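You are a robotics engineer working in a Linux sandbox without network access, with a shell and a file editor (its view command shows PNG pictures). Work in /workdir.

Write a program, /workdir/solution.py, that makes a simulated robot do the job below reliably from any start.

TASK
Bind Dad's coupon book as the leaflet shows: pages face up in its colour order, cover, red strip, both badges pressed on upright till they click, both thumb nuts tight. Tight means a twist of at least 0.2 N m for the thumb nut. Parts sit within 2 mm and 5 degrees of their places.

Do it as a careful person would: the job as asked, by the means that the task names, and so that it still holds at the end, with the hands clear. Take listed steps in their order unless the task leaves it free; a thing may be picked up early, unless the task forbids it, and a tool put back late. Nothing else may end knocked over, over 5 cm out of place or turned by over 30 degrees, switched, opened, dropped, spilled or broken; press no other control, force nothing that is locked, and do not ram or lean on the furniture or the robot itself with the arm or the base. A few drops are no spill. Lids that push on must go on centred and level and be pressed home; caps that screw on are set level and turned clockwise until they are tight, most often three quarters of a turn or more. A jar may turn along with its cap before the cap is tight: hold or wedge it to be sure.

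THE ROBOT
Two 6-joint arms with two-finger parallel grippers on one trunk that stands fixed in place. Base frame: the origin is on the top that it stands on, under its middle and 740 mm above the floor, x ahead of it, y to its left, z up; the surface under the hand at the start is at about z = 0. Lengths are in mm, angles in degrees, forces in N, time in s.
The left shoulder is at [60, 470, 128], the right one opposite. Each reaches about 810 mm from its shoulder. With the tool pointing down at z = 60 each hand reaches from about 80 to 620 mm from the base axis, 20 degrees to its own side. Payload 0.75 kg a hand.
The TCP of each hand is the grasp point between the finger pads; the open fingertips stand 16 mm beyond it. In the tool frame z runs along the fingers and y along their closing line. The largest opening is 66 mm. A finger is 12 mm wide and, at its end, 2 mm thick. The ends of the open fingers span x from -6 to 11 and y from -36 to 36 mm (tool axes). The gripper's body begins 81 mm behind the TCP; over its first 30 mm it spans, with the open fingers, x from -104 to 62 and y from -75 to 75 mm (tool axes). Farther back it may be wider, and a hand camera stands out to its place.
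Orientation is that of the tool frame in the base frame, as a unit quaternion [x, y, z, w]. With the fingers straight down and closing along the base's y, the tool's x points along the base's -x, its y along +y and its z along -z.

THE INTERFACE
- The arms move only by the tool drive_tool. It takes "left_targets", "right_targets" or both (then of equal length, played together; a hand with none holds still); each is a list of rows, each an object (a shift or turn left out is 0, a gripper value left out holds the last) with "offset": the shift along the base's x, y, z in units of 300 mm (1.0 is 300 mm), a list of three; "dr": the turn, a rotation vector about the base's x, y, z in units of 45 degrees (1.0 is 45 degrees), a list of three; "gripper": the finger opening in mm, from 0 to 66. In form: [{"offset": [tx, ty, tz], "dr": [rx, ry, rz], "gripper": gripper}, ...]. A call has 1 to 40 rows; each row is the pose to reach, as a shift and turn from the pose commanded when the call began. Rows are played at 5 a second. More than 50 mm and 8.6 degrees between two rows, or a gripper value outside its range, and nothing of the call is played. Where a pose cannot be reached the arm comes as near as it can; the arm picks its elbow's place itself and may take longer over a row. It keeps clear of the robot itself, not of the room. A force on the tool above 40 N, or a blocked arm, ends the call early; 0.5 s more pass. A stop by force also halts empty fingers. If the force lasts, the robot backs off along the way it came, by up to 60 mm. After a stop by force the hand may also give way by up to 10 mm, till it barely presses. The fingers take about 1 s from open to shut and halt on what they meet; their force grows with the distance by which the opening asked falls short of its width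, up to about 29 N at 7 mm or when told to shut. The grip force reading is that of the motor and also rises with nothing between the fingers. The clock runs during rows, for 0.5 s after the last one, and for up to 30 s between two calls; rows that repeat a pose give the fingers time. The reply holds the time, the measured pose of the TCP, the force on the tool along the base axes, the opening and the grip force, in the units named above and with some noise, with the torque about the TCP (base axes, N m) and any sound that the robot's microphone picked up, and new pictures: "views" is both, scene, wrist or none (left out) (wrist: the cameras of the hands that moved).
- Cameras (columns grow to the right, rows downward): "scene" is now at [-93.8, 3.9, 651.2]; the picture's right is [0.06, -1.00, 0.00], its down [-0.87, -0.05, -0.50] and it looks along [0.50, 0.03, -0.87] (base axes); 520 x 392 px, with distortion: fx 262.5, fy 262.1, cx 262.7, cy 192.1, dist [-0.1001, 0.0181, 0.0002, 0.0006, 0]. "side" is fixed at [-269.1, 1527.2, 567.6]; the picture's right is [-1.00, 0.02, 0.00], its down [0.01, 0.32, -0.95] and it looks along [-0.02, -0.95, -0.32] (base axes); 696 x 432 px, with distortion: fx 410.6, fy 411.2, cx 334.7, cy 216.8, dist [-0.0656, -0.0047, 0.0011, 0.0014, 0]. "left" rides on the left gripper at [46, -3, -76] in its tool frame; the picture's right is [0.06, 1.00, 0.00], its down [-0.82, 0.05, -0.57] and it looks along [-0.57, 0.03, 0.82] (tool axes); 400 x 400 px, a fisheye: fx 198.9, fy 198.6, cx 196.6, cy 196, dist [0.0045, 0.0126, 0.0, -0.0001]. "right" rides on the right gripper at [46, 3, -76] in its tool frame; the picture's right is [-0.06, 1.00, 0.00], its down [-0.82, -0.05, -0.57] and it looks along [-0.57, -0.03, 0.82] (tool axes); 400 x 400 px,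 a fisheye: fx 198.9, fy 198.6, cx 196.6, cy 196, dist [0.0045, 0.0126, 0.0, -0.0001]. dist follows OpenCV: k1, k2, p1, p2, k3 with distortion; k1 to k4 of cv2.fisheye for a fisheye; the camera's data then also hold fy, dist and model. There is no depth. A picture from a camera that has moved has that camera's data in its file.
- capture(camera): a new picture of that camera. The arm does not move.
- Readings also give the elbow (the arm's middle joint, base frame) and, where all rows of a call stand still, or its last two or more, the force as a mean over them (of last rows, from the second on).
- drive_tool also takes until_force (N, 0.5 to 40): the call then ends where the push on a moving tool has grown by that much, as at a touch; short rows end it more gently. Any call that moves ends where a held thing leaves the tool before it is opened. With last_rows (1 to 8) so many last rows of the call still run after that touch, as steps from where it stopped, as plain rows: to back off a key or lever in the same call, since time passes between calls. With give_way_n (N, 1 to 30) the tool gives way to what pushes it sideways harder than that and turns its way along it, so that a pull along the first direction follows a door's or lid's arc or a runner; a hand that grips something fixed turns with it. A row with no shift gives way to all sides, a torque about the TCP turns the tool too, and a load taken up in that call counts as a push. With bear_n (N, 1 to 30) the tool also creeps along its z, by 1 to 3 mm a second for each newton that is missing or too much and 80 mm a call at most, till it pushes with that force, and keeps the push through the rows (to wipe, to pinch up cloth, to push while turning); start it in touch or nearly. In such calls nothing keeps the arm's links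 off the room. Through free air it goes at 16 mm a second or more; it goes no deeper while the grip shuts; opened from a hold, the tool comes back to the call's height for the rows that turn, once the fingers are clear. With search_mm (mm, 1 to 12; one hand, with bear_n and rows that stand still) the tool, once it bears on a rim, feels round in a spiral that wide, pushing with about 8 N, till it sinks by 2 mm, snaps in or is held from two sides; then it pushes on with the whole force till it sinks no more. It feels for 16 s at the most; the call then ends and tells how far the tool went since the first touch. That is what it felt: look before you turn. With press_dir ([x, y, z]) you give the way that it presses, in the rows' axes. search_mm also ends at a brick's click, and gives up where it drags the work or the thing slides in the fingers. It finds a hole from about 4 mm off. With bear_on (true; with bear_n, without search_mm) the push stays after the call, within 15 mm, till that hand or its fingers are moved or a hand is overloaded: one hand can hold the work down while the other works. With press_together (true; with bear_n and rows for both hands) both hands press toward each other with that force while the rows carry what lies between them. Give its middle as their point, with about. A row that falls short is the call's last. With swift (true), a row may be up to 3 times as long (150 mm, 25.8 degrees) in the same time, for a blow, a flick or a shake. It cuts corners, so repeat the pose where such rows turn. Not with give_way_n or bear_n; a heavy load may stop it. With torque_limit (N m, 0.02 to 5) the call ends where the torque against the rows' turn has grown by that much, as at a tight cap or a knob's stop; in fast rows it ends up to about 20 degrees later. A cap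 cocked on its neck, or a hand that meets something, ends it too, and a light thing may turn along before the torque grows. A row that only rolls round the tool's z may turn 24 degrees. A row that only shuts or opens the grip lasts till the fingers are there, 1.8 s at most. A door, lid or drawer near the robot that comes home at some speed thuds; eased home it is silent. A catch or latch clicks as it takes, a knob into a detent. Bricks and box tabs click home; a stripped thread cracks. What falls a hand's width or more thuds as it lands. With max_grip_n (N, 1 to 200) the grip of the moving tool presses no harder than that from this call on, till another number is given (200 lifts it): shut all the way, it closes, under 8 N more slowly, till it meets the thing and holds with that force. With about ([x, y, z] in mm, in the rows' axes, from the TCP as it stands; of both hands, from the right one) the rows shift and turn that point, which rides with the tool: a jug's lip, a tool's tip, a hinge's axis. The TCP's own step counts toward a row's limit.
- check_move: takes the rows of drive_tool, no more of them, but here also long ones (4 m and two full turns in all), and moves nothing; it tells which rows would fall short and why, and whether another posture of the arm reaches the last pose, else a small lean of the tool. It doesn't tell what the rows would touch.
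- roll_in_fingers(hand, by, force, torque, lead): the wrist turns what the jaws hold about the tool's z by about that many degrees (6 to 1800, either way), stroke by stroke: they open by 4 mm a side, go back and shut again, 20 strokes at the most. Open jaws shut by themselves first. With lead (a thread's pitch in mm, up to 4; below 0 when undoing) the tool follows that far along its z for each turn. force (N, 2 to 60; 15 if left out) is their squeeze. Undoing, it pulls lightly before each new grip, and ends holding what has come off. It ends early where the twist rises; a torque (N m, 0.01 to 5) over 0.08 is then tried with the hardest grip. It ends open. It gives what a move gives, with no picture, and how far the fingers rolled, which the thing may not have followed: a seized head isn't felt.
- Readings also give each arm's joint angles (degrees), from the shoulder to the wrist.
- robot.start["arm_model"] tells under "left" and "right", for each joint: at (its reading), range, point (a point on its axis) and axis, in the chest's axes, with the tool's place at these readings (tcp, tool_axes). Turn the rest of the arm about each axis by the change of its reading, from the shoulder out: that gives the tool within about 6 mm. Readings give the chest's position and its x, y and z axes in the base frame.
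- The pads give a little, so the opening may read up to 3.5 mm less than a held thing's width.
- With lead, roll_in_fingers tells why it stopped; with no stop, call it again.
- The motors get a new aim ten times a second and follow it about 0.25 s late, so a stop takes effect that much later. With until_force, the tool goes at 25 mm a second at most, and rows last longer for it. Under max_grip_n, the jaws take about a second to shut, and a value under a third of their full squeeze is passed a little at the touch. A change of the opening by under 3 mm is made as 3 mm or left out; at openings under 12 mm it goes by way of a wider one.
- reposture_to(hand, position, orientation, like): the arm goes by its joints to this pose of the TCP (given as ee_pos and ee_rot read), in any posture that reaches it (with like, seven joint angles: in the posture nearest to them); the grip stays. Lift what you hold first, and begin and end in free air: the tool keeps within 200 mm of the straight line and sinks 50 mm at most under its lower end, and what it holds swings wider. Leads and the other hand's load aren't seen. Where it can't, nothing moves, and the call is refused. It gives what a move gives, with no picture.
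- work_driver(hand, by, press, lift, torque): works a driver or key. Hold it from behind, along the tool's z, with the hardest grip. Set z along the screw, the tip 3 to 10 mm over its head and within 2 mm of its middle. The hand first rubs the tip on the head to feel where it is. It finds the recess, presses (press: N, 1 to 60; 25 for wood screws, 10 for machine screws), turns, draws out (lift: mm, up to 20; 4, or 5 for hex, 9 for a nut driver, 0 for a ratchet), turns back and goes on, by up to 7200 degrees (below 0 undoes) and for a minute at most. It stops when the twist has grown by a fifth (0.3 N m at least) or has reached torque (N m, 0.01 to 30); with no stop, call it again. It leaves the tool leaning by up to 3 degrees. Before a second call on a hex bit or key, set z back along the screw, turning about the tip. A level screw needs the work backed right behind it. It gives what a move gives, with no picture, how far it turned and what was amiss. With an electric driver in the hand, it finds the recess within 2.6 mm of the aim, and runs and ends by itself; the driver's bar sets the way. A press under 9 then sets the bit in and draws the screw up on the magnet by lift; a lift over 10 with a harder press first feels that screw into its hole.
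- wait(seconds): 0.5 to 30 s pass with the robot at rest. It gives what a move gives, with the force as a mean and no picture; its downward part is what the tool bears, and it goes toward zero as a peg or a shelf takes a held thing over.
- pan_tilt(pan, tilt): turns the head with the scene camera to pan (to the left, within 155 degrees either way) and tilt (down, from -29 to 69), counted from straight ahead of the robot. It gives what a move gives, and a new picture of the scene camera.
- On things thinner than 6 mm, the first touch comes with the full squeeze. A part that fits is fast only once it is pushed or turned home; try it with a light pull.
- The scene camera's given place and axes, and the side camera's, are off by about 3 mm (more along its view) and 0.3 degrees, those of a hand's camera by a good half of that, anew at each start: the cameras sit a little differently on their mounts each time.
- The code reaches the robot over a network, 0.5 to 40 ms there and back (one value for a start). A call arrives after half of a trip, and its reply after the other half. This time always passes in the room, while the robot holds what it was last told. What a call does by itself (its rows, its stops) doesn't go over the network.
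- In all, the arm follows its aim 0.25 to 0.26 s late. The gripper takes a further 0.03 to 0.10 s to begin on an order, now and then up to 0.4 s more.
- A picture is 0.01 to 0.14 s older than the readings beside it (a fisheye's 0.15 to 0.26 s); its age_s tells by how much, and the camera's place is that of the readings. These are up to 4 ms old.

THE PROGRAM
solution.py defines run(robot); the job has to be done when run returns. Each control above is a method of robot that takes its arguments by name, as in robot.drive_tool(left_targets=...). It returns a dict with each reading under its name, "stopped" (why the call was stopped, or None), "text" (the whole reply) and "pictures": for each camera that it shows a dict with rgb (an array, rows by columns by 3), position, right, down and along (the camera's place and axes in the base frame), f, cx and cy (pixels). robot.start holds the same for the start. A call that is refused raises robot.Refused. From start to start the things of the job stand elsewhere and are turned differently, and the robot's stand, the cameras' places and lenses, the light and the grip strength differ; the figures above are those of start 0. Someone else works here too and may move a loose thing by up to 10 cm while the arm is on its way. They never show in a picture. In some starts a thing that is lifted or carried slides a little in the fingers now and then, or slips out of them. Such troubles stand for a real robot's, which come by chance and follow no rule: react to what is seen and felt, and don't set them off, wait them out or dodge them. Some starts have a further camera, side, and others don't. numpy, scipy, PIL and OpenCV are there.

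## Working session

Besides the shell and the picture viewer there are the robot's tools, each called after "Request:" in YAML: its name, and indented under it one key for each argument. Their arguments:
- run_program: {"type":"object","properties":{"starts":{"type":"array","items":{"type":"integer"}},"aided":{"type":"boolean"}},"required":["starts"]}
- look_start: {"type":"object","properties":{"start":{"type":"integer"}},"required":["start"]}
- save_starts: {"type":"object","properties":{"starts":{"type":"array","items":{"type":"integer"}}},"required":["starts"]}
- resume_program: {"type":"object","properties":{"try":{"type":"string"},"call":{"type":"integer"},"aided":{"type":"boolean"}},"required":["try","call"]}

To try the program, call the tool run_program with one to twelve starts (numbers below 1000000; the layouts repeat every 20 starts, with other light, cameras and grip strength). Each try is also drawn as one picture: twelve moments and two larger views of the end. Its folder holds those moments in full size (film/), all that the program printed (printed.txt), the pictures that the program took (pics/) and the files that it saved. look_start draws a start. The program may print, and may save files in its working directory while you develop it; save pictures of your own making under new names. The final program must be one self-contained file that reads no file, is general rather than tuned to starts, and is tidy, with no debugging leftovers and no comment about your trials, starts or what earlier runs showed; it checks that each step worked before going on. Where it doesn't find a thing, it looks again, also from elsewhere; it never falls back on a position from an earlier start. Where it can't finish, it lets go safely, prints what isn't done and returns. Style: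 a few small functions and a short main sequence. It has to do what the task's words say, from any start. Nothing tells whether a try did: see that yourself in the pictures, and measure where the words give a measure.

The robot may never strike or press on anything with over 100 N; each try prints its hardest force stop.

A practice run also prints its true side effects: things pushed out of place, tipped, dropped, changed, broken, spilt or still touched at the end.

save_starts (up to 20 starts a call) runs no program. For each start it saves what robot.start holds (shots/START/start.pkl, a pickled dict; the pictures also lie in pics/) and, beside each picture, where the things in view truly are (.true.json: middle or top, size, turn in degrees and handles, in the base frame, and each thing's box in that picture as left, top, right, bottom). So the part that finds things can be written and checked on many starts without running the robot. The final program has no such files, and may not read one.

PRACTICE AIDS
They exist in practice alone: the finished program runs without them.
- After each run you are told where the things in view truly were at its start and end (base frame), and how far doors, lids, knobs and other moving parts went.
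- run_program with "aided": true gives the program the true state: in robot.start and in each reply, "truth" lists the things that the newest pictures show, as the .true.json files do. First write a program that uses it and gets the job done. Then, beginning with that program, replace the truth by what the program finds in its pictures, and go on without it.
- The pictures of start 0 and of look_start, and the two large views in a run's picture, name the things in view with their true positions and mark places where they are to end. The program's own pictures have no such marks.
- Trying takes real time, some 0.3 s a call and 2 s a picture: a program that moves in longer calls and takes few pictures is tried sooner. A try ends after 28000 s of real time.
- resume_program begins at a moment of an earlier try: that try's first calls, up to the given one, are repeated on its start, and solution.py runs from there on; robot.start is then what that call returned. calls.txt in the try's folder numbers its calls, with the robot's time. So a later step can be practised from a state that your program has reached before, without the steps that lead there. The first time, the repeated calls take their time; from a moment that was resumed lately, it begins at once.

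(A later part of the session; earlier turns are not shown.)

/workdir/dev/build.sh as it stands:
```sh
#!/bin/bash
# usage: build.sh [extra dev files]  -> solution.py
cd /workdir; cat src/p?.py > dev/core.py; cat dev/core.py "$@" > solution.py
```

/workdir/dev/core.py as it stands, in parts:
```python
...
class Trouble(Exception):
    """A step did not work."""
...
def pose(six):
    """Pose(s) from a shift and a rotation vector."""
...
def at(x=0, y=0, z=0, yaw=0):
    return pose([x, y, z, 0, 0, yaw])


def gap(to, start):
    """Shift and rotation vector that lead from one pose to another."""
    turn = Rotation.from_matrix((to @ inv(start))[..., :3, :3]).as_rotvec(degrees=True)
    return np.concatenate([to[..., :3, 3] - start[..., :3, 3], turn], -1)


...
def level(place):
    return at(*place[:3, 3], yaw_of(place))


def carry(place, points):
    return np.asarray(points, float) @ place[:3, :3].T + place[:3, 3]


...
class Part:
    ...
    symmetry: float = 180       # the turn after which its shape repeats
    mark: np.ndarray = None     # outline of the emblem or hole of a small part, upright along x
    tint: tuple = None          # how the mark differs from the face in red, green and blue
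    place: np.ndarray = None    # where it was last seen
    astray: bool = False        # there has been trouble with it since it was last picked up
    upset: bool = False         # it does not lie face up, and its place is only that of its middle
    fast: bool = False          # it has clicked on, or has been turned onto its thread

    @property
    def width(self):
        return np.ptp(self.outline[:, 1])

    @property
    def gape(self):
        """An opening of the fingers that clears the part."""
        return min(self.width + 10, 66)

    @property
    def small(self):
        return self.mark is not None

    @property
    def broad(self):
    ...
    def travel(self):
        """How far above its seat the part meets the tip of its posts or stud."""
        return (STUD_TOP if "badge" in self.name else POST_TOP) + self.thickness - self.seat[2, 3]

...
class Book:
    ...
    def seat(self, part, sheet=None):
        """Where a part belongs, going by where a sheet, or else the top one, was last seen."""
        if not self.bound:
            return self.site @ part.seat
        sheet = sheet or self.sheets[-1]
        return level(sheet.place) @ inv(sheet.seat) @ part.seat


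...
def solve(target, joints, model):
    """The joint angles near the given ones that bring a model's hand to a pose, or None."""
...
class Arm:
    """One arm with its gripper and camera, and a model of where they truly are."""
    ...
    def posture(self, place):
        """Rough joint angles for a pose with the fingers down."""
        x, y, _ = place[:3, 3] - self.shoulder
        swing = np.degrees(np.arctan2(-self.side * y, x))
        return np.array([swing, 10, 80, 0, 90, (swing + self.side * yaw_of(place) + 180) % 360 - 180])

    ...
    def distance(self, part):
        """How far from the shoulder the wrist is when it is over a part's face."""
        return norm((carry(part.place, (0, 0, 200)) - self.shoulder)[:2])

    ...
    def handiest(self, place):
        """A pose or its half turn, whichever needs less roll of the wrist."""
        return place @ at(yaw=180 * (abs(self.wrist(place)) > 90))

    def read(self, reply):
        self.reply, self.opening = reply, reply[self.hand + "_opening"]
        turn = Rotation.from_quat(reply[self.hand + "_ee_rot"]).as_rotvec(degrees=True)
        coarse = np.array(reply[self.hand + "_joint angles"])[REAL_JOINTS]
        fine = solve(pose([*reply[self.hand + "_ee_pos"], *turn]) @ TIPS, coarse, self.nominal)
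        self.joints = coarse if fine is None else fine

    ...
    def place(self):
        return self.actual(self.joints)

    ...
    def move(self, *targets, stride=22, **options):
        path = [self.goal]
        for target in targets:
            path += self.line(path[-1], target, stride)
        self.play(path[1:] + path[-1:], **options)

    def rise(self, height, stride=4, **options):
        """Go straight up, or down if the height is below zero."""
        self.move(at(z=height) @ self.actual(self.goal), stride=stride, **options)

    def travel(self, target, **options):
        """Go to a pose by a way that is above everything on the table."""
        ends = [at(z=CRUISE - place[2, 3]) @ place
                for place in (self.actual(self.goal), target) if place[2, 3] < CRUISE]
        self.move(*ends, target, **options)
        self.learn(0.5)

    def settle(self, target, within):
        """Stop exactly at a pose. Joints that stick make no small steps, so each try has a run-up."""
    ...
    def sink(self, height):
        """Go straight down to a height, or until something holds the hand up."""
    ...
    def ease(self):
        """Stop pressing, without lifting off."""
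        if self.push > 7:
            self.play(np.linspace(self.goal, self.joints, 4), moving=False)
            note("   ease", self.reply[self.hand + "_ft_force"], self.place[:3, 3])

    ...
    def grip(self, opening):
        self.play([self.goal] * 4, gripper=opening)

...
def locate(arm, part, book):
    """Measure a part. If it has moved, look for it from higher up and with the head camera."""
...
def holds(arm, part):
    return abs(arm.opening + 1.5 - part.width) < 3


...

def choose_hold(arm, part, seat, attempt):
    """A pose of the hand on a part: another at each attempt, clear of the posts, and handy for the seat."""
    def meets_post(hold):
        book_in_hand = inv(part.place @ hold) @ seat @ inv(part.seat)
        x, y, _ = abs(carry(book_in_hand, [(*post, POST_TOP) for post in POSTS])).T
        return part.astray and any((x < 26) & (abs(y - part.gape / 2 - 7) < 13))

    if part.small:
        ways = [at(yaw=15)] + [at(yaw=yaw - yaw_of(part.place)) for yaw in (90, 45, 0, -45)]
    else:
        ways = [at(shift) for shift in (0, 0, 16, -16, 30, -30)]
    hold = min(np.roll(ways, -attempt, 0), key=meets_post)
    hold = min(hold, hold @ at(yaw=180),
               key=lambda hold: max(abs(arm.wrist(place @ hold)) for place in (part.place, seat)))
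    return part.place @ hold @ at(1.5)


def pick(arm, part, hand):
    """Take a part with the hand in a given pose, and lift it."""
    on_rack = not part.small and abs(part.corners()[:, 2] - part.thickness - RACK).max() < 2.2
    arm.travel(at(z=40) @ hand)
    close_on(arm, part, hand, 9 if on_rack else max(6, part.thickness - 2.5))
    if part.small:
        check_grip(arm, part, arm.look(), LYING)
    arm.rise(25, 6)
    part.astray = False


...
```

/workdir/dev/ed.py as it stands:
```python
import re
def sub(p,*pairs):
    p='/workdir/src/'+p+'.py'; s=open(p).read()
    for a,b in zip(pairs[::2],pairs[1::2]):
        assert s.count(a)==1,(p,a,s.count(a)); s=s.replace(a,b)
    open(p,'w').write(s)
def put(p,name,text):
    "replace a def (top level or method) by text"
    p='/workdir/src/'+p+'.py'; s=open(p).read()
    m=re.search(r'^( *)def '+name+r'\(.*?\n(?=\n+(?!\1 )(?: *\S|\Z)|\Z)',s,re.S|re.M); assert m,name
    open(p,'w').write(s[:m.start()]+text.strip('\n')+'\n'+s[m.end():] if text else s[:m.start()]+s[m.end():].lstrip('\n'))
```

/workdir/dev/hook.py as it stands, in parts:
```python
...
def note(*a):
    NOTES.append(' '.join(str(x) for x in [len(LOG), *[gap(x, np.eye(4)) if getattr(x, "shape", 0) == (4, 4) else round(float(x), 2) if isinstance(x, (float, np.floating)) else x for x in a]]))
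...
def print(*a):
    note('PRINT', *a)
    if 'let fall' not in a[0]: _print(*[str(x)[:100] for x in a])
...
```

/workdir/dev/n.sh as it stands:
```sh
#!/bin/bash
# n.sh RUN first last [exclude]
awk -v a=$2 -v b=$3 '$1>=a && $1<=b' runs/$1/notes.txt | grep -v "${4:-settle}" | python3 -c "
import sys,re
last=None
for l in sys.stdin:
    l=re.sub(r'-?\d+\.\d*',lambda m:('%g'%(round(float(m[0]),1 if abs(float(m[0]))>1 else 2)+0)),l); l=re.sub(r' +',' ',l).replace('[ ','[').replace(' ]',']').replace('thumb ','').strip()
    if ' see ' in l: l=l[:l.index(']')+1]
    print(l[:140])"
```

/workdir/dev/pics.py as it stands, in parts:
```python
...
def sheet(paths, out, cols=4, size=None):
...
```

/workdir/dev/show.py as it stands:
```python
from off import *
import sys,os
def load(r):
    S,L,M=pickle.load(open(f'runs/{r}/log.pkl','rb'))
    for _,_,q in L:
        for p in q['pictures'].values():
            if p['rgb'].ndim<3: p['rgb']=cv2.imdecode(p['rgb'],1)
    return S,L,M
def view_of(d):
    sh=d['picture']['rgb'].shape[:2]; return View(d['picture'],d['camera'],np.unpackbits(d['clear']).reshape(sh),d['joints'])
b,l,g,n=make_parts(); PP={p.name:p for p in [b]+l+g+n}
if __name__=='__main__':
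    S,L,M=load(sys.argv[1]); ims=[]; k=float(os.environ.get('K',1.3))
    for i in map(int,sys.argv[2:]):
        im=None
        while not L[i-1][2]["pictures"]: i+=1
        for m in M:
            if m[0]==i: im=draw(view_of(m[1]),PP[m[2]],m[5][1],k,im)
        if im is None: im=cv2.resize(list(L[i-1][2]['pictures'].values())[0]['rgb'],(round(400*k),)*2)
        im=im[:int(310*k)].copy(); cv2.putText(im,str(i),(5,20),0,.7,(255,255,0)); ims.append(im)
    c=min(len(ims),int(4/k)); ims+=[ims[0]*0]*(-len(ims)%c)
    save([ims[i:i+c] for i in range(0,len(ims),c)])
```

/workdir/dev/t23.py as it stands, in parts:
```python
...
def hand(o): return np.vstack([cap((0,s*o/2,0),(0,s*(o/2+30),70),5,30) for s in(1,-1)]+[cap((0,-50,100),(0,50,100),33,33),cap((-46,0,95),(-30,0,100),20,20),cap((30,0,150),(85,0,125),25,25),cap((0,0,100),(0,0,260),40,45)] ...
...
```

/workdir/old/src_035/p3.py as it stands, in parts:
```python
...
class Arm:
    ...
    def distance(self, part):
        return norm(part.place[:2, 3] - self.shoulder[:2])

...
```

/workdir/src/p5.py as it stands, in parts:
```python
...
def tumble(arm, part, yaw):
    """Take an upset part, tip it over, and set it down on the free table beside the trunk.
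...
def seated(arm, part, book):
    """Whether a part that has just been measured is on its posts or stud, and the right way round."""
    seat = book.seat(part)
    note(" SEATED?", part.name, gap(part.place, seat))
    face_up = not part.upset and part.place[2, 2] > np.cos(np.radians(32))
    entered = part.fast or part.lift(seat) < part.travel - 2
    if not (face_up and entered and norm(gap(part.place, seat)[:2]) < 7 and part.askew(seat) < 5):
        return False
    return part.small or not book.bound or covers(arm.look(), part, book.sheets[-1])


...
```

Request:
run_program:
  starts: [100,102,105,107,108,109]
  aided: true

```text
start 100: the program ran to its end; ended at 1997 s after 935 calls; force stops 0; side effects: none; picture: runs/039_start100/film.png
truly, at the start (base frame, mm): book back board middle [318.0, 81.0, 23.0], turned -31.0 degrees; coupon page middle [339.0, 404.0, 20.0], turned -88.0 degrees; coupon page middle [380.0, 267.0, 20.0], turned 2.0 degrees; coupon page middle [445.0, -281.0, 20.0], turned -90.0 degrees; coupon page middle [249.0, 401.0, 20.0], turned -88.0 degrees; coupon page middle [265.0, -281.0, 20.0], turned -90.0 degrees; coupon page middle [429.0, 408.0, 20.0], turned -88.0 degrees; book front board middle [355.0, -275.0, 22.0], turned -90.0 degrees; spine strip middle [355.0, -168.0, 21.0], turned 0.0 degrees; star badge middle [244.0, 261.0, 11.0], turned -88.0 degrees; thumb nut middle [169.0, -262.0, 7.0], turned 20.0 degrees; heart badge middle [455.0, -117.0, 11.0], turned -90.0 degrees; thumb nut middle [350.0, -117.0, 13.0], turned -90.0 degrees; cover tray middle [355.0, -230.0, 9.0], turned -90.0 degrees; coupon book leaflet middle [621.0, 55.0, 133.0], turned -88.0 degrees; page tray middle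 [341.0, 360.0, 9.0], turned -88.0 degrees
truly, at the end (base frame, mm): book back board middle [214.0, 8.0, 23.0], turned 177.0 degrees; coupon page middle [214.0, 7.0, 9.0], turned 177.0 degrees; coupon page middle [214.0, 7.0, 12.0], turned 177.0 degrees; coupon page middle [214.0, 7.0, 15.0], turned 177.0 degrees; coupon page middle [214.0, 7.0, 18.0], turned 177.0 degrees; coupon page middle [214.0, 8.0, 21.0], turned 178.0 degrees; coupon page middle [215.0, 7.0, 24.0], turned 177.0 degrees; book front board middle [220.0, 7.0, 29.0], turned 177.0 degrees; spine strip middle [219.0, -13.0, 31.0], turned 177.0 degrees; star badge middle [275.0, 16.0, 33.0], turned 178.0 degrees; thumb nut middle [264.0, -14.0, 46.0], turned 1.0 degrees; heart badge middle [167.0, 21.0, 33.0], turned 175.0 degrees; thumb nut middle [174.0, -10.0, 46.0], turned -160.0 degrees; page tray middle [341.0, 360.0, 9.0], turned -88.0 degrees; cover tray middle [355.0, -230.0, 9.0], turned -90.0 degrees; red t-shirt middle [629.0, 460.0, 35.0], its own corners (two of the hem, then the upper outer ends) [[548.0, 465.0, 2.0], [624.0, 483.0, 1.0], [645.0, 362.0, 1.0], [568.0, 533.0, 3.0]], the middle of its top edge [720.0, 407.0, 2.0], 17% lying open
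truly, parts that move: blue gift mailer left front ear turns from 90 (shut) to 0 (open) degrees: -0 at the start, -0 to -0 on the way, -0 at the end
heart badge: the heart badge has moved
heart badge: the heart badge has shifted in the fingers
second thumb nut: stopped in row 4 (right hand): the held thing left the tool
The book is bound.

start 102: the program ran to its end; ended at 748 s after 345 calls; force stops 0; side effects: none; picture: runs/039_start102/film.png
truly, at the start (base frame, mm): book back board middle [274.0, -1.0, 23.0], turned 42.0 degrees; coupon page middle [355.0, 364.0, 20.0], turned -90.0 degrees; coupon page middle [391.0, 225.0, 20.0], turned 0.0 degrees; coupon page middle [437.0, -329.0, 20.0], turned -89.0 degrees; coupon page middle [265.0, 364.0, 20.0], turned -90.0 degrees; coupon page middle [257.0, -331.0, 20.0], turned -89.0 degrees; coupon page middle [445.0, 364.0, 20.0], turned -90.0 degrees; book front board middle [347.0, -324.0, 22.0], turned -89.0 degrees; spine strip middle [346.0, -217.0, 21.0], turned 1.0 degrees; star badge middle [255.0, 225.0, 11.0], turned -90.0 degrees; thumb nut middle [166.0, -279.0, 7.0], turned -105.0 degrees; heart badge middle [445.0, -165.0, 11.0], turned -89.0 degrees; thumb nut middle [340.0, -166.0, 13.0], turned -89.0 degrees; page tray middle [355.0, 320.0, 9.0], turned -90.0 degrees; cover tray middle [347.0, -279.0, 9.0], turned -89.0 degrees; coupon book leaflet middle [622.0, 1.0, 133.0], turned -91.0 degrees
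truly, at the end (base frame, mm): book back board middle [235.0, -11.0, 23.0], turned -179.0 degrees; coupon page middle [235.0, -11.0, 10.0], turned -179.0 degrees; coupon page middle [235.0, -10.0, 13.0], turned -179.0 degrees; coupon page middle [235.0, -11.0, 16.0], turned -179.0 degrees; coupon page middle [229.0, -10.0, 35.0], turned -179.0 degrees; coupon page middle [257.0, -331.0, 20.0], turned -89.0 degrees; coupon page middle [445.0, 364.0, 20.0], turned -90.0 degrees; book front board middle [347.0, -324.0, 22.0], turned -89.0 degrees; spine strip middle [346.0, -217.0, 21.0], turned 1.0 degrees; star badge middle [255.0, 225.0, 11.0], turned -90.0 degrees; thumb nut middle [166.0, -279.0, 7.0], turned -105.0 degrees; heart badge middle [445.0, -165.0, 11.0], turned -89.0 degrees; thumb nut middle [340.0, -166.0, 13.0], turned -89.0 degrees; page tray middle [355.0, 320.0, 9.0], turned -90.0 degrees; cover tray middle [347.0, -279.0, 9.0], turned -89.0 degrees; red t-shirt middle [629.0, 410.0, 35.0], its own corners (two of the hem, then the upper outer ends) [[548.0, 415.0, 2.0], [624.0, 433.0, 1.0], [645.0, 312.0, 1.0], [568.0, 483.0, 3.0]], the middle of its top edge [721.0, 357.0, 2.0], 17% lying open
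truly, parts that move: blue gift mailer front wall turns from 90 (shut) to 0 (open) degrees: 0 at the start, 0 to 0 on the way, 0 at the end
green page: the fingers missed the green page
green page: the fingers missed the green page
green page: the fingers missed the green page
green page: the fingers missed the green page
green page: the fingers missed the green page
green page: the fingers missed the green page
green page: the fingers missed the green page
green page: the fingers missed the green page
Not done: green page, blue page, white page, cover, strip, star badge, heart badge, first thumb nut,

start 105: the program ran to its end; ended at 417 s after 178 calls; force stops 0; side effects: none; picture: runs/039_start105/film.png
truly, at the start (base frame, mm): book back board middle [269.0, -111.0, 23.0], turned 163.0 degrees; coupon page middle [350.0, 271.0, 20.0], turned -87.0 degrees; coupon page middle [392.0, 134.0, 20.0], turned 3.0 degrees; coupon page middle [448.0, -431.0, 20.0], turned -90.0 degrees; coupon page middle [260.0, 267.0, 20.0], turned -87.0 degrees; coupon page middle [268.0, -432.0, 20.0], turned -90.0 degrees; coupon page middle [440.0, 275.0, 20.0], turned -87.0 degrees; book front board middle [358.0, -426.0, 22.0], turned -90.0 degrees; spine strip middle [357.0, -319.0, 21.0], turned 0.0 degrees; star badge middle [256.0, 128.0, 11.0], turned -87.0 degrees; thumb nut middle [242.0, -272.0, 13.0], turned -115.0 degrees; heart badge middle [457.0, -267.0, 11.0], turned -90.0 degrees; thumb nut middle [352.0, -268.0, 13.0], turned -90.0 degrees; cover tray middle [357.0, -381.0, 9.0], turned -90.0 degrees; page tray middle [352.0, 227.0, 9.0], turned -87.0 degrees; napkin middle [642.0, -424.0, 22.0], its own corners [[614.0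, -323.0, 1.0], [655.0, -447.0, 1.0], [661.0, -528.0, 1.0], [585.0, -359.0, 1.0]], 24% lying open
truly, at the end (base frame, mm): book back board middle [222.0, -23.0, 23.0], turned -180.0 degrees; coupon page middle [221.0, -26.0, 31.0], turned -180.0 degrees; coupon page middle [392.0, 134.0, 20.0], turned 3.0 degrees; coupon page middle [448.0, -431.0, 20.0], turned -90.0 degrees; coupon page middle [260.0, 267.0, 20.0], turned -87.0 degrees; coupon page middle [268.0, -432.0, 20.0], turned -90.0 degrees; coupon page middle [440.0, 275.0, 20.0], turned -87.0 degrees; book front board middle [358.0, -426.0, 22.0], turned -90.0 degrees; spine strip middle [357.0, -319.0, 21.0], turned 0.0 degrees; star badge middle [256.0, 128.0, 11.0], turned -87.0 degrees; thumb nut middle [242.0, -272.0, 13.0], turned -115.0 degrees; heart badge middle [457.0, -267.0, 11.0], turned -90.0 degrees; thumb nut middle [352.0, -268.0, 13.0], turned -90.0 degrees; cover tray middle [357.0, -381.0, 9.0], turned -90.0 degrees; page tray middle [352.0, 227.0, 9.0], turned -87.0 degrees; napkin middle [642.0, -424.0, 22.0], its own corners [[614.0, -323.0, 1.0], [655.0, -447.0, 1.0], [661.0, -528.0, 1.0], [585.0, -359.0, 1.0]], 24% lying open
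red page: [232. -20.  73.] is out of the right arm's reach
red page: something beside the red page is in the way
red page: something beside the red page is in the way
red page: something beside the red page is in the way
red page: something beside the red page is in the way
red page: something beside the red page is in the way
red page: something beside the red page is in the way
red page: something beside the red page is in the way
Not done: red page, orange page, yellow page, green page, blue page, white page, cover, strip, star

start 107: the program ran to its end; ended at 992 s after 469 calls; force stops 0; side effects: none; picture: runs/039_start107/film.png
truly, at the start (base frame, mm): book back board middle [305.0, -110.0, 23.0], turned 139.0 degrees; coupon page middle [341.0, 257.0, 20.0], turned -100.0 degrees; coupon page middle [352.0, 114.0, 20.0], turned -10.0 degrees; coupon page middle [440.0, -434.0, 20.0], turned -91.0 degrees; coupon page middle [253.0, 273.0, 20.0], turned -100.0 degrees; coupon page middle [260.0, -432.0, 20.0], turned -91.0 degrees; coupon page middle [430.0, 241.0, 20.0], turned -100.0 degrees; book front board middle [350.0, -427.0, 22.0], turned -91.0 degrees; spine strip middle [352.0, -320.0, 21.0], turned -1.0 degrees; star badge middle [218.0, 138.0, 11.0], turned -100.0 degrees; thumb nut middle [292.0, -281.0, 13.0], turned -173.0 degrees; heart badge middle [452.0, -271.0, 11.0], turned -91.0 degrees; thumb nut middle [347.0, -269.0, 13.0], turned -91.0 degrees; page tray middle [333.0, 214.0, 9.0], turned -100.0 degrees; coupon book leaflet middle [619.0, -105.0, 133.0], turned -89.0 degrees; cover tray middle [351.0, -382.0, 9.0], turned -91.0 degrees
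truly, at the end (base frame, mm): book back board middle [231.0, -79.0, 23.0], turned 176.0 degrees; coupon page middle [232.0, -79.0, 10.0], turned 176.0 degrees; coupon page middle [232.0, -79.0, 13.0], turned 176.0 degrees; coupon page middle [231.0, -80.0, 16.0], turned 177.0 degrees; coupon page middle [249.0, 277.0, 20.0], turned -100.0 degrees; coupon page middle [260.0, -432.0, 20.0], turned -91.0 degrees; coupon page middle [430.0, 241.0, 20.0], turned -100.0 degrees; book front board middle [350.0, -427.0, 22.0], turned -91.0 degrees; spine strip middle [352.0, -320.0, 21.0], turned -1.0 degrees; star badge middle [218.0, 138.0, 11.0], turned -100.0 degrees; thumb nut middle [292.0, -281.0, 13.0], turned -173.0 degrees; heart badge middle [452.0, -271.0, 11.0], turned -91.0 degrees; thumb nut middle [347.0, -269.0, 13.0], turned -91.0 degrees; cover tray middle [351.0, -382.0, 9.0], turned -91.0 degrees; page tray middle [333.0, 214.0, 9.0], turned -100.0 degrees; napkin middle [642.0, -423.0, 22.0], its own corners [[614.0, -323.0, 1.0], [655.0, -447.0, 1.0], [661.0, -528.0, 1.0], [585.0, -359.0, 1.0]], 24% lying open
yellow page: [229. -33.  75.] is out of the right arm's reach
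yellow page: the fingers missed the yellow page
yellow page: the book has moved
green page: [ 232. -117.   70.] is out of the left arm's reach
green page: [ 232. -117.   70.] is out of the left arm's reach
green page: [ 232. -117.   70.] is out of the left arm's reach
green page: [ 232. -117.   70.] is out of the left arm's reach
green page: [ 232. -117.   70.] is out of the left arm's reach
green page: [ 232. -117.   70.] is out of the left arm's reach
green page: [ 232. -117.   70.] is out of the left arm's reach
green page: [ 232. -117.   70.] is out of the left arm's reach
green page: [ 232. -118.   70.] is out of the left arm's reach
Not done: green page, blue page, white page, cover, strip, star badge, heart badge, first thumb nut,

start 108: the program ran to its end; ended at 2280 s after 1185 calls; force stops 0; side effects: none; picture: runs/039_start108/film.png
truly, at the start (base frame, mm): book back board middle [377.0, 4.0, 23.0], turned -47.0 degrees; coupon page middle [335.0, 357.0, 20.0], turned -97.0 degrees; coupon page middle [354.0, 215.0, 20.0], turned -7.0 degrees; coupon page middle [445.0, -331.0, 20.0], turned -90.0 degrees; coupon page middle [245.0, 368.0, 20.0], turned -97.0 degrees; coupon page middle [265.0, -331.0, 20.0], turned -90.0 degrees; coupon page middle [424.0, 347.0, 20.0], turned -97.0 degrees; book front board middle [355.0, -325.0, 22.0], turned -90.0 degrees; spine strip middle [355.0, -218.0, 21.0], turned 0.0 degrees; star badge middle [219.0, 231.0, 11.0], turned -97.0 degrees; thumb nut middle [296.0, -165.0, 13.0], turned 30.0 degrees; heart badge middle [455.0, -167.0, 11.0], turned -90.0 degrees; thumb nut middle [350.0, -167.0, 13.0], turned -90.0 degrees; cover tray middle [355.0, -280.0, 9.0], turned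 -90.0 degrees; page tray middle [330.0, 313.0, 9.0], turned -97.0 degrees; coupon book leaflet middle [615.0, 20.0, 133.0], turned -90.0 degrees
truly, at the end (base frame, mm): book back board middle [236.0, 9.0, 23.0], turned 174.0 degrees; coupon page middle [236.0, 9.0, 10.0], turned 174.0 degrees; coupon page middle [236.0, 10.0, 12.0], turned 174.0 degrees; coupon page middle [235.0, 9.0, 15.0], turned 175.0 degrees; coupon page middle [236.0, 9.0, 18.0], turned 175.0 degrees; coupon page middle [236.0, 9.0, 21.0], turned 175.0 degrees; coupon page middle [236.0, 8.0, 24.0], turned 175.0 degrees; book front board middle [242.0, 8.0, 30.0], turned 175.0 degrees; spine strip middle [240.0, -11.0, 31.0], turned 175.0 degrees; star badge middle [297.0, 15.0, 34.0], turned 180.0 degrees; thumb nut middle [195.0, -7.0, 46.0], turned -25.0 degrees; heart badge middle [190.0, 25.0, 34.0], turned 175.0 degrees; thumb nut middle [284.0, -16.0, 41.0], turned -10.0 degrees; page tray middle [330.0, 313.0, 9.0], turned -97.0 degrees; cover tray middle [355.0, -280.0, 9.0], turned -90.0 degrees; red t-shirt middle [629.0, 410.0, 35.0], its own corners (two of the hem, then the upper outer ends) [[548.0, 415.0, 2.0], [624.0, 433.0, 1.0], [645.0, 312.0, 1.0], [568.0, 483.0, 3.0]], the middle of its top edge [721.0, 357.0, 2.0], 17% lying open
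truly, parts that move: blue gift mailer front wall turns from 90 (shut) to 0 (open) degrees: 0 at the start, 0 to 0 on the way, 0 at the end
heart badge: the heart badge has shifted in the fingers
heart badge: something beside the heart badge is in the way
first thumb nut: tight at 0.45 N m
second thumb nut: the second thumb nut has shifted in the fingers
The book is bound.

start 109: the program ran to its end; ended at 409 s after 179 calls; force stops 0; side effects: none; picture: runs/039_start109/film.png
truly, at the start (base frame, mm): book back board middle [321.0, 70.0, 23.0], turned -154.0 degrees; coupon page middle [355.0, 364.0, 20.0], turned -90.0 degrees; coupon page middle [391.0, 225.0, 20.0], turned 0.0 degrees; coupon page middle [445.0, -331.0, 20.0], turned -90.0 degrees; coupon page middle [265.0, 364.0, 20.0], turned -90.0 degrees; coupon page middle [265.0, -331.0, 20.0], turned -90.0 degrees; coupon page middle [445.0, 364.0, 20.0], turned -90.0 degrees; book front board middle [355.0, -325.0, 22.0], turned -90.0 degrees; spine strip middle [355.0, -218.0, 21.0], turned 0.0 degrees; star badge middle [255.0, 225.0, 11.0], turned -90.0 degrees; thumb nut middle [179.0, -251.0, 7.0], turned 107.0 degrees; heart badge middle [455.0, -167.0, 11.0], turned -90.0 degrees; thumb nut middle [350.0, -167.0, 13.0], turned -90.0 degrees; cover tray middle [355.0, -280.0, 9.0], turned -90.0 degrees; page tray middle [355.0, 320.0, 9.0], turned -90.0 degrees; coupon book leaflet middle [615.0, 20.0, 133.0], turned -90.0 degrees
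truly, at the end (base frame, mm): book back board middle [228.0, 7.0, 23.0], turned 180.0 degrees; coupon page middle [227.0, 2.0, 30.0], turned 180.0 degrees; coupon page middle [391.0, 225.0, 20.0], turned 0.0 degrees; coupon page middle [445.0, -331.0, 20.0], turned -90.0 degrees; coupon page middle [265.0, 364.0, 20.0], turned -90.0 degrees; coupon page middle [265.0, -331.0, 20.0], turned -90.0 degrees; coupon page middle [445.0, 364.0, 20.0], turned -90.0 degrees; book front board middle [355.0, -325.0, 22.0], turned -90.0 degrees; spine strip middle [355.0, -218.0, 21.0], turned 0.0 degrees; star badge middle [255.0, 225.0, 11.0], turned -90.0 degrees; thumb nut middle [179.0, -251.0, 7.0], turned 107.0 degrees; heart badge middle [455.0, -167.0, 11.0], turned -90.0 degrees; thumb nut middle [350.0, -167.0, 13.0], turned -90.0 degrees; page tray middle [355.0, 320.0, 9.0], turned -90.0 degrees; cover tray middle [355.0, -280.0, 9.0], turned -90.0 degrees; red t-shirt middle [629.0, 410.0, 35.0], its own corners (two of the hem, then the upper outer ends) [[548.0, 415.0, 2.0], [624.0, 433.0, 1.0], [645.0, 312.0, 1.0], [568.0, 483.0, 3.0]], the middle of its top edge [721.0, 357.0, 2.0], 17% lying open
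red page: something beside the red page is in the way
red page: something beside the red page is in the way
red page: something beside the red page is in the way
red page: something beside the red page is in the way
red page: something beside the red page is in the way
red page: something beside the red page is in the way
red page: something beside the red page is in the way
red page: something beside the red page is in the way
Not done: red page, orange page, yellow page, green page, blue page, white page, cover, strip, star
```

```bash
cd /workdir; for s in 102 105 109 107; do A=$(grep "PRINT.*\(missed\|in the way\)" runs/039_start$s/notes.txt | head -1 | cut -d' ' -f1); echo "== $s"; grep "DROP\|let fall\|=====\|CHECKP" runs/039_start$s/notes.txt | awk -v a=$A '$1<a' | tail -4 | cut -c1-60; dev/n.sh 039_start$s $((A-14)) $A "facing\| see \|settle\|SEATED\|=====" | cut -c1-100 | tail -8; done; grep -h -A12 DROP runs/039_start10[08]/notes.txt | grep "TRUTH" | cut -c1-110
```

```text
== 102
198 ===== green page left 445.4
221 DROP [233.26   5.05  47.04]
221 PRINT green page: let fall
223 ===== green page left 498.0
227 measured green page 0.92 [228.5 3.6 38.4] 178.8 [0.29 36.5]
227 TRUTH green page False [228.5 3.6 38.4] [[[223, -1, 37], 40, 179]]
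233 sink 12.5 -0.5 4.1
234 sink 7.1 6.6 12
235 ease [1.6, -1.2, 4.9] [231.4 0.99 40.9]
236 gripped green page 0 [-2.2 3.2 0.72 0.08 -1.3 179]
236 PRINT green page: the fingers missed the green page
== 105
81 DROP [234.33 -20.74  43.32]
81 PRINT red page: let fall
83 ===== red page right 142.3
88 ===== red page left 198.9
88 TRUTH red page False [230 -19.7 33] [[[219, -23, 30], 47, -180]]
88 PRINT red page: [232 -20 73] is out of the right arm's reach
93 measured red page 0.92 [232.1 -19.8 32] -178.9 [-0.2 41.6]
93 TRUTH red page False [232.1 -19.8 32] [[[219, -23, 30], 47, -180]]
99 sink 12 -1.4 2.4
100 sink 8.4 7 8.9
101 ease [1.7, -3.2, 3.5] [219.6 -24.4 35]
101 PRINT red page: something beside the red page is in the way
== 109
55 ===== red page left 133.8
78 DROP [236.87   4.98  43.84]
78 PRINT red page: let fall
80 ===== red page left 188.9
78 DROP [236.9 5 43.8]
78 PRINT red page: let fall
84 measured red page 0.94 [232.4 6.5 31.1] 179.8 [0.35 41.3]
84 TRUTH red page False [232.4 6.5 31.1] [[[225, 7, 30], 46, 180]]
90 sink 13.5 -0.08 4.1
91 sink 8.6 8.5 13.1
92 ease [1.4, -2.7, 2.1] [235.3 3.3 34.2]
92 PRINT red page: something beside the red page is in the way
== 107
183 DROP [233.36 -37.6   48.35]
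183 PRINT yellow page: let fall
185 ===== yellow page right 412.2
189 ===== yellow page left 359.3
189 measured yellow page 0.95 [227.3 -32.9 35.1] -179.6 [-0.04 33]
189 TRUTH yellow page False [227.3 -32.9 35.1] [[[226, -35, 32], 35, -180]]
189 PRINT yellow page: [229 -33 75] is out of the right arm's reach
194 measured yellow page 0.95 [229.4 -33.9 33.8] -179.7 [-0.1 33.1]
194 TRUTH yellow page False [229.4 -33.9 33.8] [[[226, -35, 32], 35, -180]]
201 sink 13.2 0.19 4.9
203 gripped yellow page 0 [-17.6 -4.4 4.5 -0.17 0.5 179.6]
203 PRINT yellow page: the fingers missed the yellow page
492 TRUTH heart badge False [177.72  23.86  40.6 ] [[[180.0, 23.0, 36.0], 20, 176.0]]
718 TRUTH second thumb nut True [130.62  -1.65   5.52] []
476 TRUTH star badge False [282.79  12.12  39.13] [[[281.0, 9.0, 35.0], 14, -179.0]]
641 TRUTH heart badge False [180.1   29.65  40.5 ] [[[178.0, 24.0, 36.0], 17, -177.0]]
744 TRUTH first thumb nut False [258.56  24.28  44.01] [[[256.0, 20.0, 35.0], 0, -34.0]]
1117 TRUTH second thumb nut False [179.     9.29  45.7 ] [[[180.0, 8.0, 38.0], 12, 2.0]]
```

```bash
cd /workdir; PYTHONPATH=$PYTHONPATH:dev python3 - <<'EOF'
from ed import *
sub('p5','''    return part.place @ hold @ at(1.5)
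''','''    return ease_lean(part.place @ hold @ at(1.5), part)
''','''def choose_hold(''','''def ease_lean(hand, part):
    """Swing a hand up about the foot of a steeply leaning part, so that the lower finger gets at that foot."""
    lean = np.degrees(np.arcsin(hand[2, 1]))
    foot = at(0, -np.sign(lean) * part.width / 2)
    return hand @ foot @ pose([0, 0, 0, lean.clip(-18, 18) - lean, 0, 0]) @ inv(foot)


def choose_hold(''','''    return abs(arm.opening + 1.5 - part.width) < 3
''','''    return part.width * arm.held[2, 2] ** 2 - 4.5 < arm.opening < part.width + 1.5
''','''    part.astray = False
''','''    if arm.held[2, 2] < np.cos(np.radians(8)):
        raise Trouble(f"the {part.name} sits aslant in the fingers")
    part.astray = False
''')
EOF
cat > dev/x4.py <<'EOF'


_fit = fit; _turn_up = turn_up; FIRST = [True]
def turn_up(arm, part, book):
    if FIRST.pop() if FIRST else False:
        part.place = book.seat(part); part.place[2, 3] = 21; part.astray = True
    return _turn_up(arm, part, book)
EOF
UPTO=2 python3 dev/resume.py 039_start109 1 dev/x4.py
```

```text
resume at call 55
```

Request:
resume_program:
  try: "039_start109"
  call: 80

```text
start 109: the program ran to its end; ended at 605 s after 194 calls; force stops 0; side effects: none; picture: runs/040_start109/film.png
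truly, at the start (base frame, mm): book back board middle [321.0, 70.0, 23.0], turned -154.0 degrees; coupon page middle [355.0, 364.0, 20.0], turned -90.0 degrees; coupon page middle [391.0, 225.0, 20.0], turned 0.0 degrees; coupon page middle [445.0, -331.0, 20.0], turned -90.0 degrees; coupon page middle [265.0, 364.0, 20.0], turned -90.0 degrees; coupon page middle [265.0, -331.0, 20.0], turned -90.0 degrees; coupon page middle [445.0, 364.0, 20.0], turned -90.0 degrees; book front board middle [355.0, -325.0, 22.0], turned -90.0 degrees; spine strip middle [355.0, -218.0, 21.0], turned 0.0 degrees; star badge middle [255.0, 225.0, 11.0], turned -90.0 degrees; thumb nut middle [179.0, -251.0, 7.0], turned 107.0 degrees; heart badge middle [455.0, -167.0, 11.0], turned -90.0 degrees; thumb nut middle [350.0, -167.0, 13.0], turned -90.0 degrees; cover tray middle [355.0, -280.0, 9.0], turned -90.0 degrees; page tray middle [355.0, 320.0, 9.0], turned -90.0 degrees; coupon book leaflet middle [615.0, 20.0, 133.0], turned -90.0 degrees
truly, at the end (base frame, mm): book back board middle [229.0, 4.0, 23.0], turned 180.0 degrees; coupon page middle [242.0, 4.0, 10.0], turned -1.0 degrees; coupon page middle [391.0, 225.0, 20.0], turned 0.0 degrees; coupon page middle [445.0, -331.0, 20.0], turned -90.0 degrees; coupon page middle [265.0, 364.0, 20.0], turned -90.0 degrees; coupon page middle [265.0, -331.0, 20.0], turned -90.0 degrees; coupon page middle [445.0, 364.0, 20.0], turned -90.0 degrees; book front board middle [355.0, -325.0, 22.0], turned -90.0 degrees; spine strip middle [355.0, -218.0, 21.0], turned 0.0 degrees; star badge middle [255.0, 225.0, 11.0], turned -90.0 degrees; thumb nut middle [179.0, -251.0, 7.0], turned 107.0 degrees; heart badge middle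 [455.0, -167.0, 11.0], turned -90.0 degrees; thumb nut middle [350.0, -167.0, 13.0], turned -90.0 degrees; cover tray middle [355.0, -280.0, 9.0], turned -90.0 degrees; page tray middle [355.0, 320.0, 9.0], turned -90.0 degrees; coupon book leaflet middle [615.0, 20.0, 133.0], turned -90.0 degrees
red page: the fingers missed the red page
red page: the red page does not go on
```

```bash
cd /workdir; dev/n.sh 040_start109 0 70 "facing\| see \|settle\|SEATED" | cut -c1-100 | uniq | head -34
```

```text
0 CHECKPOINT 1
0 ===== red page left 188.9
4 measured red page 0.94 [232.2 6.3 30.8] 179.9 [-0.08 41.2]
10 sink 12.2 -1.1 3.5
11 sink 6.3 5.3 10.3
12 ease [1.4, -3, 5] [232.9 -2 20]
13 gripped red page 1.8 [-1.2 4.3 13.6 0.11 42.6 174.7]
13 PRINT red page: the fingers missed the red page
15 ===== red page left 217.9
19 measured red page 0.97 [232.5 21 10.8] 179.1 [-0.46 -0.04]
25 sink 12 -1.3 2.7
26 sink 3.4 2.2 6.8
27 sink 3.1 5.2 10.6
28 ease [2.7, -8, 8.2] [235.8 19.9 8.5]
29 gripped red page 56.9 [-3 1.1 3 -0.75 0.73 -179.8]
32 held red page 0.96 [-3 0.09 2.9 -0.75 0.9 -179.9]
38 sink 8.6 -0.42 3.1
39 sink 6.9 6.5 12.9
40 held red page 0.95 [-3.1 0.06 3.8 1.4 1.1 179.9]
40 PROBE red page 1.1 [0.24 -2.7 0.2 -2 -0.16 -0.28]
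43 held red page 0.96 [-3 0.1 3.9 1.3 1.4 180]
49 sink 8.9 -0.08 4.4
50 sink 7.6 7.5 14.7
51 held red page 0.95 [-3.1 0.15 4.4 2.3 3.2 179.9]
51 PROBE red page 1.3 [0.29 -2.7 0.6 -2 0.04 -0.36]
54 held red page 0.96 [-3 0.04 4.5 2.1 2.5 179.9]
59 sink 8.6 -0.4 3.9
60 sink 8.6 8.2 15
61 held red page 0.96 [-3.2 0.16 4.6 2.6 3.7 179.9]
61 PROBE red page 1.8 [0.16 -3.7 1.1 -1.9 -0.07 -0.31]
64 held red page 0.96 [-3 0.12 4.7 3 3.7 179.9]
69 sink 9.1 0.12 4.4
70 sink 8.8 8.9 15.5
```

```bash
cd /workdir; PYTHONPATH=$PYTHONPATH:dev python3 - <<'EOF'
from ed import *
s=open('src/p5.py').read()
a=s.index('def ease_lean'); b=s.index('def choose_hold'); s=s[:a]+s[b:]; open('src/p5.py','w').write(s)
sub('p5','''    return ease_lean(part.place @ hold @ at(1.5), part)
''','''    return part.place @ hold @ at(1.5)
''','''    return part.width * arm.held[2, 2] ** 2 - 4.5 < arm.opening < part.width + 1.5
''','''    return abs(arm.opening + 1.5 - part.width) < 3
''','''    if arm.held[2, 2] < np.cos(np.radians(8)):
        raise Trouble(f"the {part.name} sits aslant in the fingers")
''','','''    face_up = not part.upset and part.place[2, 2] > np.cos(np.radians(32))
''','''    face_up = not (part.upset or part.propped)
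''')
put('p5','turn_up','''def unprop(arm, sheet):
    """Take a sheet that leans on the posts by its faces, and let it sink on its back on the free table."""
    facing = np.sign(gap(sheet.place, np.eye(4))[2] * (inv(arm.handiest(level(sheet.place))) @ sheet.place)[1, 2])
    hand = arm.handiest(level(sheet.place)) @ at(0, 4 * facing)
    arm.travel(hand @ at(z=40), gripper=66)
    arm.settle(hand @ at(z=26), 1.5)
    arm.sink(hand[2, 3] - 10)
    arm.ease()
    arm.grip(0)
    note(" took", sheet.name, arm.opening, gap(arm.place, sheet.place), arm.reply[arm.hand + "_ft_force"])
    arm.rise(40, 6)
    if arm.opening > 0.7:
        site = at(60, 150 * arm.side, 0, 90 + 90 * facing * arm.side)
        arm.travel(site @ pose([0, 0, 45, 35 * facing, 0, 0]))
        arm.sink(12)
        arm.ease()
        arm.grip(arm.opening + 14)
        arm.move(arm.place @ at(z=80), stride=6)
        sheet.place = site @ at(0, -sheet.width / 2 * facing, sheet.thickness)


def turn_up(arm, part, book):
    """Measure a part, and work it until it lies face up."""
    for yaw in (90, -90, 0, 180) * 2:
        locate(arm, part, book)
        if part.upset:
            tumble(arm, part, yaw)
        elif part.propped:
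            unprop(arm, part)
        else:
            return
    raise Trouble(f"the {part.name} does not come face up")
''')
sub('p5','''    facing = np.sign(gap(sheet.place, np.eye(4))[2] * (inv(arm.handiest(level(sheet.place))) @ sheet.place)[1, 2])
    hand = arm.handiest(level(sheet.place)) @ at(0, 4 * facing)
    arm.travel(hand @ at(z=40), gripper=66)
    arm.settle(hand @ at(z=26), 1.5)
''','''    hand = arm.handiest(level(sheet.place))
    facing = np.sign(hand[:3, 1] @ sheet.place[:3, 2])
    arm.travel(hand @ at(z=40), gripper=66)
    arm.settle(hand @ at(0, 4 * facing, 26), 1.5)
''','arm.grip(arm.opening + 14)','arm.grip(min(arm.opening + 14, 66))')
sub('p1','''    @property
    def plain(self):''','''    @property
    def propped(self):
        """Whether a sheet leans more steeply than it can while its posts are through it."""
        return self.broad and abs(self.place[2, 1]) > np.sin(np.radians(27))

    @property
    def plain(self):''')
sub('p3','''        """How far from the shoulder the wrist is when it is over a part's face."""
        return norm((carry(part.place, (0, 0, 200)) - self.shoulder)[:2])''','''        return norm(part.place[:2, 3] - self.shoulder[:2])''')
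EOF
K=1.3 PYTHONPATH=$PYTHONPATH:dev python3 dev/show.py 040_start109 4 17 19
UPTO=2 python3 dev/resume.py 039_start109 1 dev/x4.py; grep facing runs/040_start109/notes.txt
```

```text
resume at call 55
4   facing [[142.13, 140.81], [15.69, 20.58]]
19   facing [[23.73, 26.0], [22.12, 26.18]]
160   facing [[5.25, 18.46], [8.76, 32.21]]
164   facing [[1.45, 1.41], [0.0, 0.0]]
193   facing [[25.81, 23.2], [24.46, 24.31]]
```

View /workdir/v/a.png

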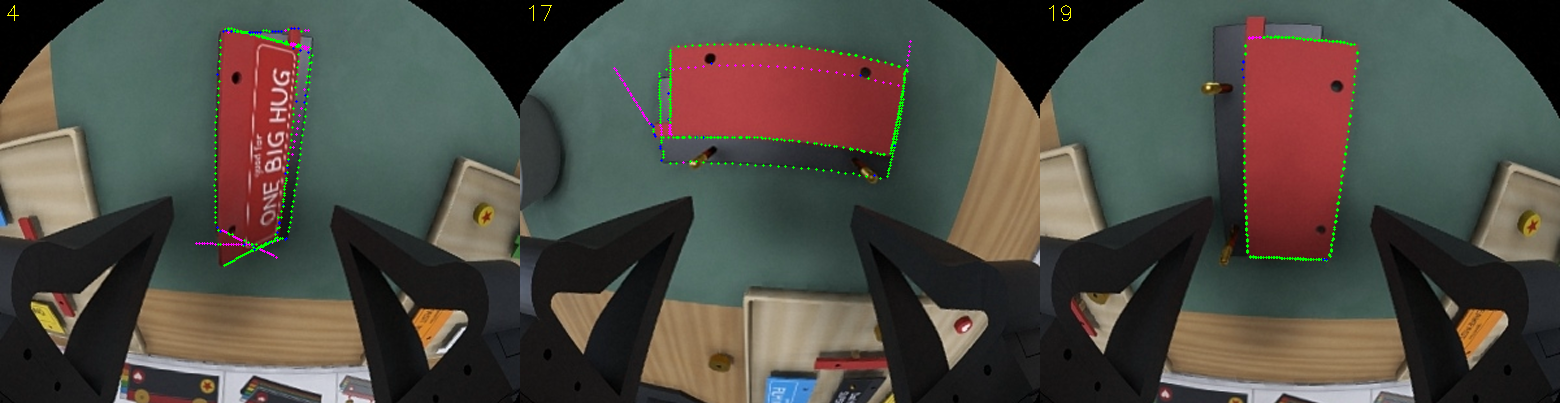

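Request:
resume_program:
  try: "039_start109"
  call: 80

```text
start 109: the program ran to its end; ended at 352 s after 70 calls; force stops 0; side effects: none; picture: runs/041_start109/film.png
truly, at the start (base frame, mm): book back board middle [321.0, 70.0, 23.0], turned -154.0 degrees; coupon page middle [355.0, 364.0, 20.0], turned -90.0 degrees; coupon page middle [391.0, 225.0, 20.0], turned 0.0 degrees; coupon page middle [445.0, -331.0, 20.0], turned -90.0 degrees; coupon page middle [265.0, 364.0, 20.0], turned -90.0 degrees; coupon page middle [265.0, -331.0, 20.0], turned -90.0 degrees; coupon page middle [445.0, 364.0, 20.0], turned -90.0 degrees; book front board middle [355.0, -325.0, 22.0], turned -90.0 degrees; spine strip middle [355.0, -218.0, 21.0], turned 0.0 degrees; star badge middle [255.0, 225.0, 11.0], turned -90.0 degrees; thumb nut middle [179.0, -251.0, 7.0], turned 107.0 degrees; heart badge middle [455.0, -167.0, 11.0], turned -90.0 degrees; thumb nut middle [350.0, -167.0, 13.0], turned -90.0 degrees; cover tray middle [355.0, -280.0, 9.0], turned -90.0 degrees; page tray middle [355.0, 320.0, 9.0], turned -90.0 degrees; coupon book leaflet middle [615.0, 20.0, 133.0], turned -90.0 degrees
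truly, at the end (base frame, mm): book back board middle [229.0, -3.0, 23.0], turned -179.0 degrees; coupon page middle [230.0, -4.0, 10.0], turned -179.0 degrees; coupon page middle [391.0, 225.0, 20.0], turned 0.0 degrees; coupon page middle [445.0, -331.0, 20.0], turned -90.0 degrees; coupon page middle [265.0, 364.0, 20.0], turned -90.0 degrees; coupon page middle [265.0, -331.0, 20.0], turned -90.0 degrees; coupon page middle [445.0, 364.0, 20.0], turned -90.0 degrees; book front board middle [355.0, -325.0, 22.0], turned -90.0 degrees; spine strip middle [355.0, -218.0, 21.0], turned 0.0 degrees; star badge middle [255.0, 225.0, 11.0], turned -90.0 degrees; thumb nut middle [179.0, -251.0, 7.0], turned 107.0 degrees; heart badge middle [455.0, -167.0, 11.0], turned -90.0 degrees; thumb nut middle [350.0, -167.0, 13.0], turned -90.0 degrees; cover tray middle [355.0, -280.0, 9.0], turned -90.0 degrees; page tray middle [355.0, 320.0, 9.0], turned -90.0 degrees; coupon book leaflet middle [615.0, 20.0, 133.0], turned -90.0 degrees
red page: [ 61. 152.   5.] is out of the left arm's reach
```

```bash
cd /workdir; dev/n.sh 041_start109 0 90 "facing\| see \|settle\|SEATED" | cut -c1-100 | uniq | head -34
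```

```text
0 CHECKPOINT 1
0 ===== red page left 188.9
4 measured red page 0.94 [232.1 6.4 30.7] 179.8 [-0.18 41.3]
7 sink 38.2 2.2 1.3
8 sink 26.4 4.4 3.5
9 sink 12.5 4.5 3.3
11 took red page 1.8 [1.2 5.6 -9.5 -0.48 71.1 164.8] [1.4, -3.1, 4.2]
13 sink 42.3 4.8 4.6
14 sink 29.6 6.1 5.1
15 sink 16 6.5 5.6
16 sink 2.8 7.3 4.7
16 PRINT red page: [61 152 5] is out of the left arm's reach
16 ===== red page left 224.5
26 SEARCH red page [242.1 6.4 9 0 0 3]
36 SEARCH red page [62 182 9 0 0 0]
40 measured red page 0.98 [62.4 185.5 3.9] -1.3 [-0.27 0.45]
44 measured back board 0.99 [231.5 -4.2 7.6] -179.7 [1.1 0.7]
49 sink 14.3 0.73 3.9
50 sink 3.6 4 19.2
51 ease [-1, -4.7, 6.7] [60 186.1 2]
52 gripped red page 56.9 [-1.7 0.41 2.3 0.96 -1.6 -179.8]
55 held red page 0.95 [-1.9 0.04 2.1 1.5 -1.5 -180]
59 sink 8.9 -0.14 4.1
61 held red page 0.96 [-1.8 0.05 2.3 1.2 -1.7 -179.9]
61 PROBE red page -5.6 [1.1 -0.49 -6.3 -0.42 0.62 -0.23]
61 sink 31.9 0.94 3.7
62 sink 24.2 7.2 14.1
63 ease [0, -1.6, 5.1] [239.4 -5.2 32.7]
69 measured red page 0.95 [237.2 -5 11.2] -179.4 [0.59 0.83]
70 covers -1
70 LIFT red page 0.94 [0.61 -0.8 0.94 0 0 0.17]
```

```bash
cd /workdir; PYTHONPATH=$PYTHONPATH:dev python3 - <<'EOF'
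from show import *
import glob,re,collections
R=collections.defaultdict(list)
for f in glob.glob('runs/03[0159]*/notes.txt')+glob.glob('runs/029*/notes.txt'):
    N=open(f).read().split('\n')
    for i,l in enumerate(N):
        if ' facing ' in l and 'measured' in N[i-1]:
            v=np.sort(np.sum(eval(l[l.index('['):]),1)); name=re.match(r'\d+ +measured (\D+)',N[i-1])[1]
            R[name].append((round(float(v[1]/max(v[0],.01)),2),int(v[1]),f[6:8]+'_'+f[14:17],l.split()[0]))
for k,v in R.items(): print(k,len(v),sorted(v)[:3],min(x[1] for x in v))
S,L,M=load('039_start109')
class Rb: start=S
np.set_printoptions(precision=0, suppress=True, linewidth=200)
for h in ('left','right'):
    arm=Arm(Rb,h); print(arm.range.T)
    for y,t in ((150,35),(150,28),(120,30)):
        for facing in (1,-1):
            site = at(60, y * arm.side, 0, 90 + 90 * facing * arm.side)
            print(y,t,[solve(p,arm.posture(p),arm.actual) for p in (site @ pose([0, 0, 2, t * facing, 0, 0]), site @ pose([0, 0, 12, t * facing, 0, 0])@at(z=70))])
EOF
```

```text
back board  159 [(143.0, 1, '35_106', '57'), (189.0, 1, '39_107', '54'), (220.0, 2, '29_35/', '38')] 1
red page  183 [(1.17, 125, '35_116', '305'), (3.88, 254, '30_50/', '59'), (4.48, 202, '35_110', '75')] 125
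orange page  151 [(1.11, 125, '35_106', '137'), (1.55, 149, '35_110', '159'), (2.01, 118, '31_61/', '135')] 77
yellow page  161 [(1.33, 175, '35_119', '180'), (2.24, 151, '31_61/', '163'), (2.24, 191, '35_106', '240')] 107
green page  158 [(3.36, 256, '30_50/', '165'), (3.73, 205, '35_110', '334'), (3.92, 197, '31_61/', '206')] 157
blue page  140 [(2.8, 210, '35_106', '336'), (2.92, 176, '31_61/', '235'), (2.94, 179, '29_36/', '286')] 126
white page  150 [(2.15, 196, '31_61/', '281'), (2.17, 169, '35_104', '341'), (2.17, 264, '30_50/', '236')] 157
cover  152 [(2.43, 206, '29_38/', '312'), (2.47, 233, '29_36/', '380'), (2.47, 236, '29_36/', '372')] 177
strip  215 [(1.04, 32, '30_53/', '342'), (1.28, 245, '39_108', '683'), (2.68, 184, '31_61/', '313')] 32
[[-175. -104.    2. -175. -105. -175.]
 [ 175.   70.  178.  175.  126.  175.]]
150 35 [array([ 90.,  -5., 152.,   1.,  -3., -91.]), array([ 90., -28., 154.,  -0.,  19., -90.])]
150 35 [array([ 90.,  -5., 152.,  -2.,  -3.,  92.]), array([ 90., -28., 154.,   0.,  19.,  90.])]
150 28 [array([ 90.,  -4., 147.,  -0.,   9., -90.]), array([ 90., -24., 147.,  -0.,  29., -90.])]
150 28 [array([ 90.,  -4., 147.,   0.,   9.,  89.]), array([ 90., -24., 147.,   0.,  29.,  90.])]
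120 30 [array([ 90.,   0., 143.,  -0.,   7., -90.]), array([ 90., -18., 143.,  -0.,  25., -90.])]
120 30 [array([ 90.,   0., 143.,   1.,   7.,  89.]), array([ 90., -18., 143.,   0.,  25.,  90.])]
[[-175. -104.    2. -175. -105. -175.]
 [ 175.   70.  178.  175.  126.  175.]]
150 35 [array([ 90.,  -5., 152.,  -2.,  -3.,  92.]), array([ 90., -28., 154.,   0.,  19.,  90.])]
150 35 [array([ 90.,  -5., 152.,   1.,  -3., -91.]), array([ 90., -28., 154.,  -0.,  19., -90.])]
150 28 [array([ 90.,  -4., 147.,   0.,   9.,  89.]), array([ 90., -24., 147.,   0.,  29.,  90.])]
150 28 [array([ 90.,  -4., 147.,  -0.,   9., -90.]), array([ 90., -24., 147.,  -0.,  29., -90.])]
120 30 [array([ 90.,   0., 143.,   1.,   7.,  89.]), array([ 90., -18., 143.,   0.,  25.,  90.])]
120 30 [array([ 90.,   0., 143.,  -0.,   7., -90.]), array([ 90., -18., 143.,  -0.,  25., -90.])]
```

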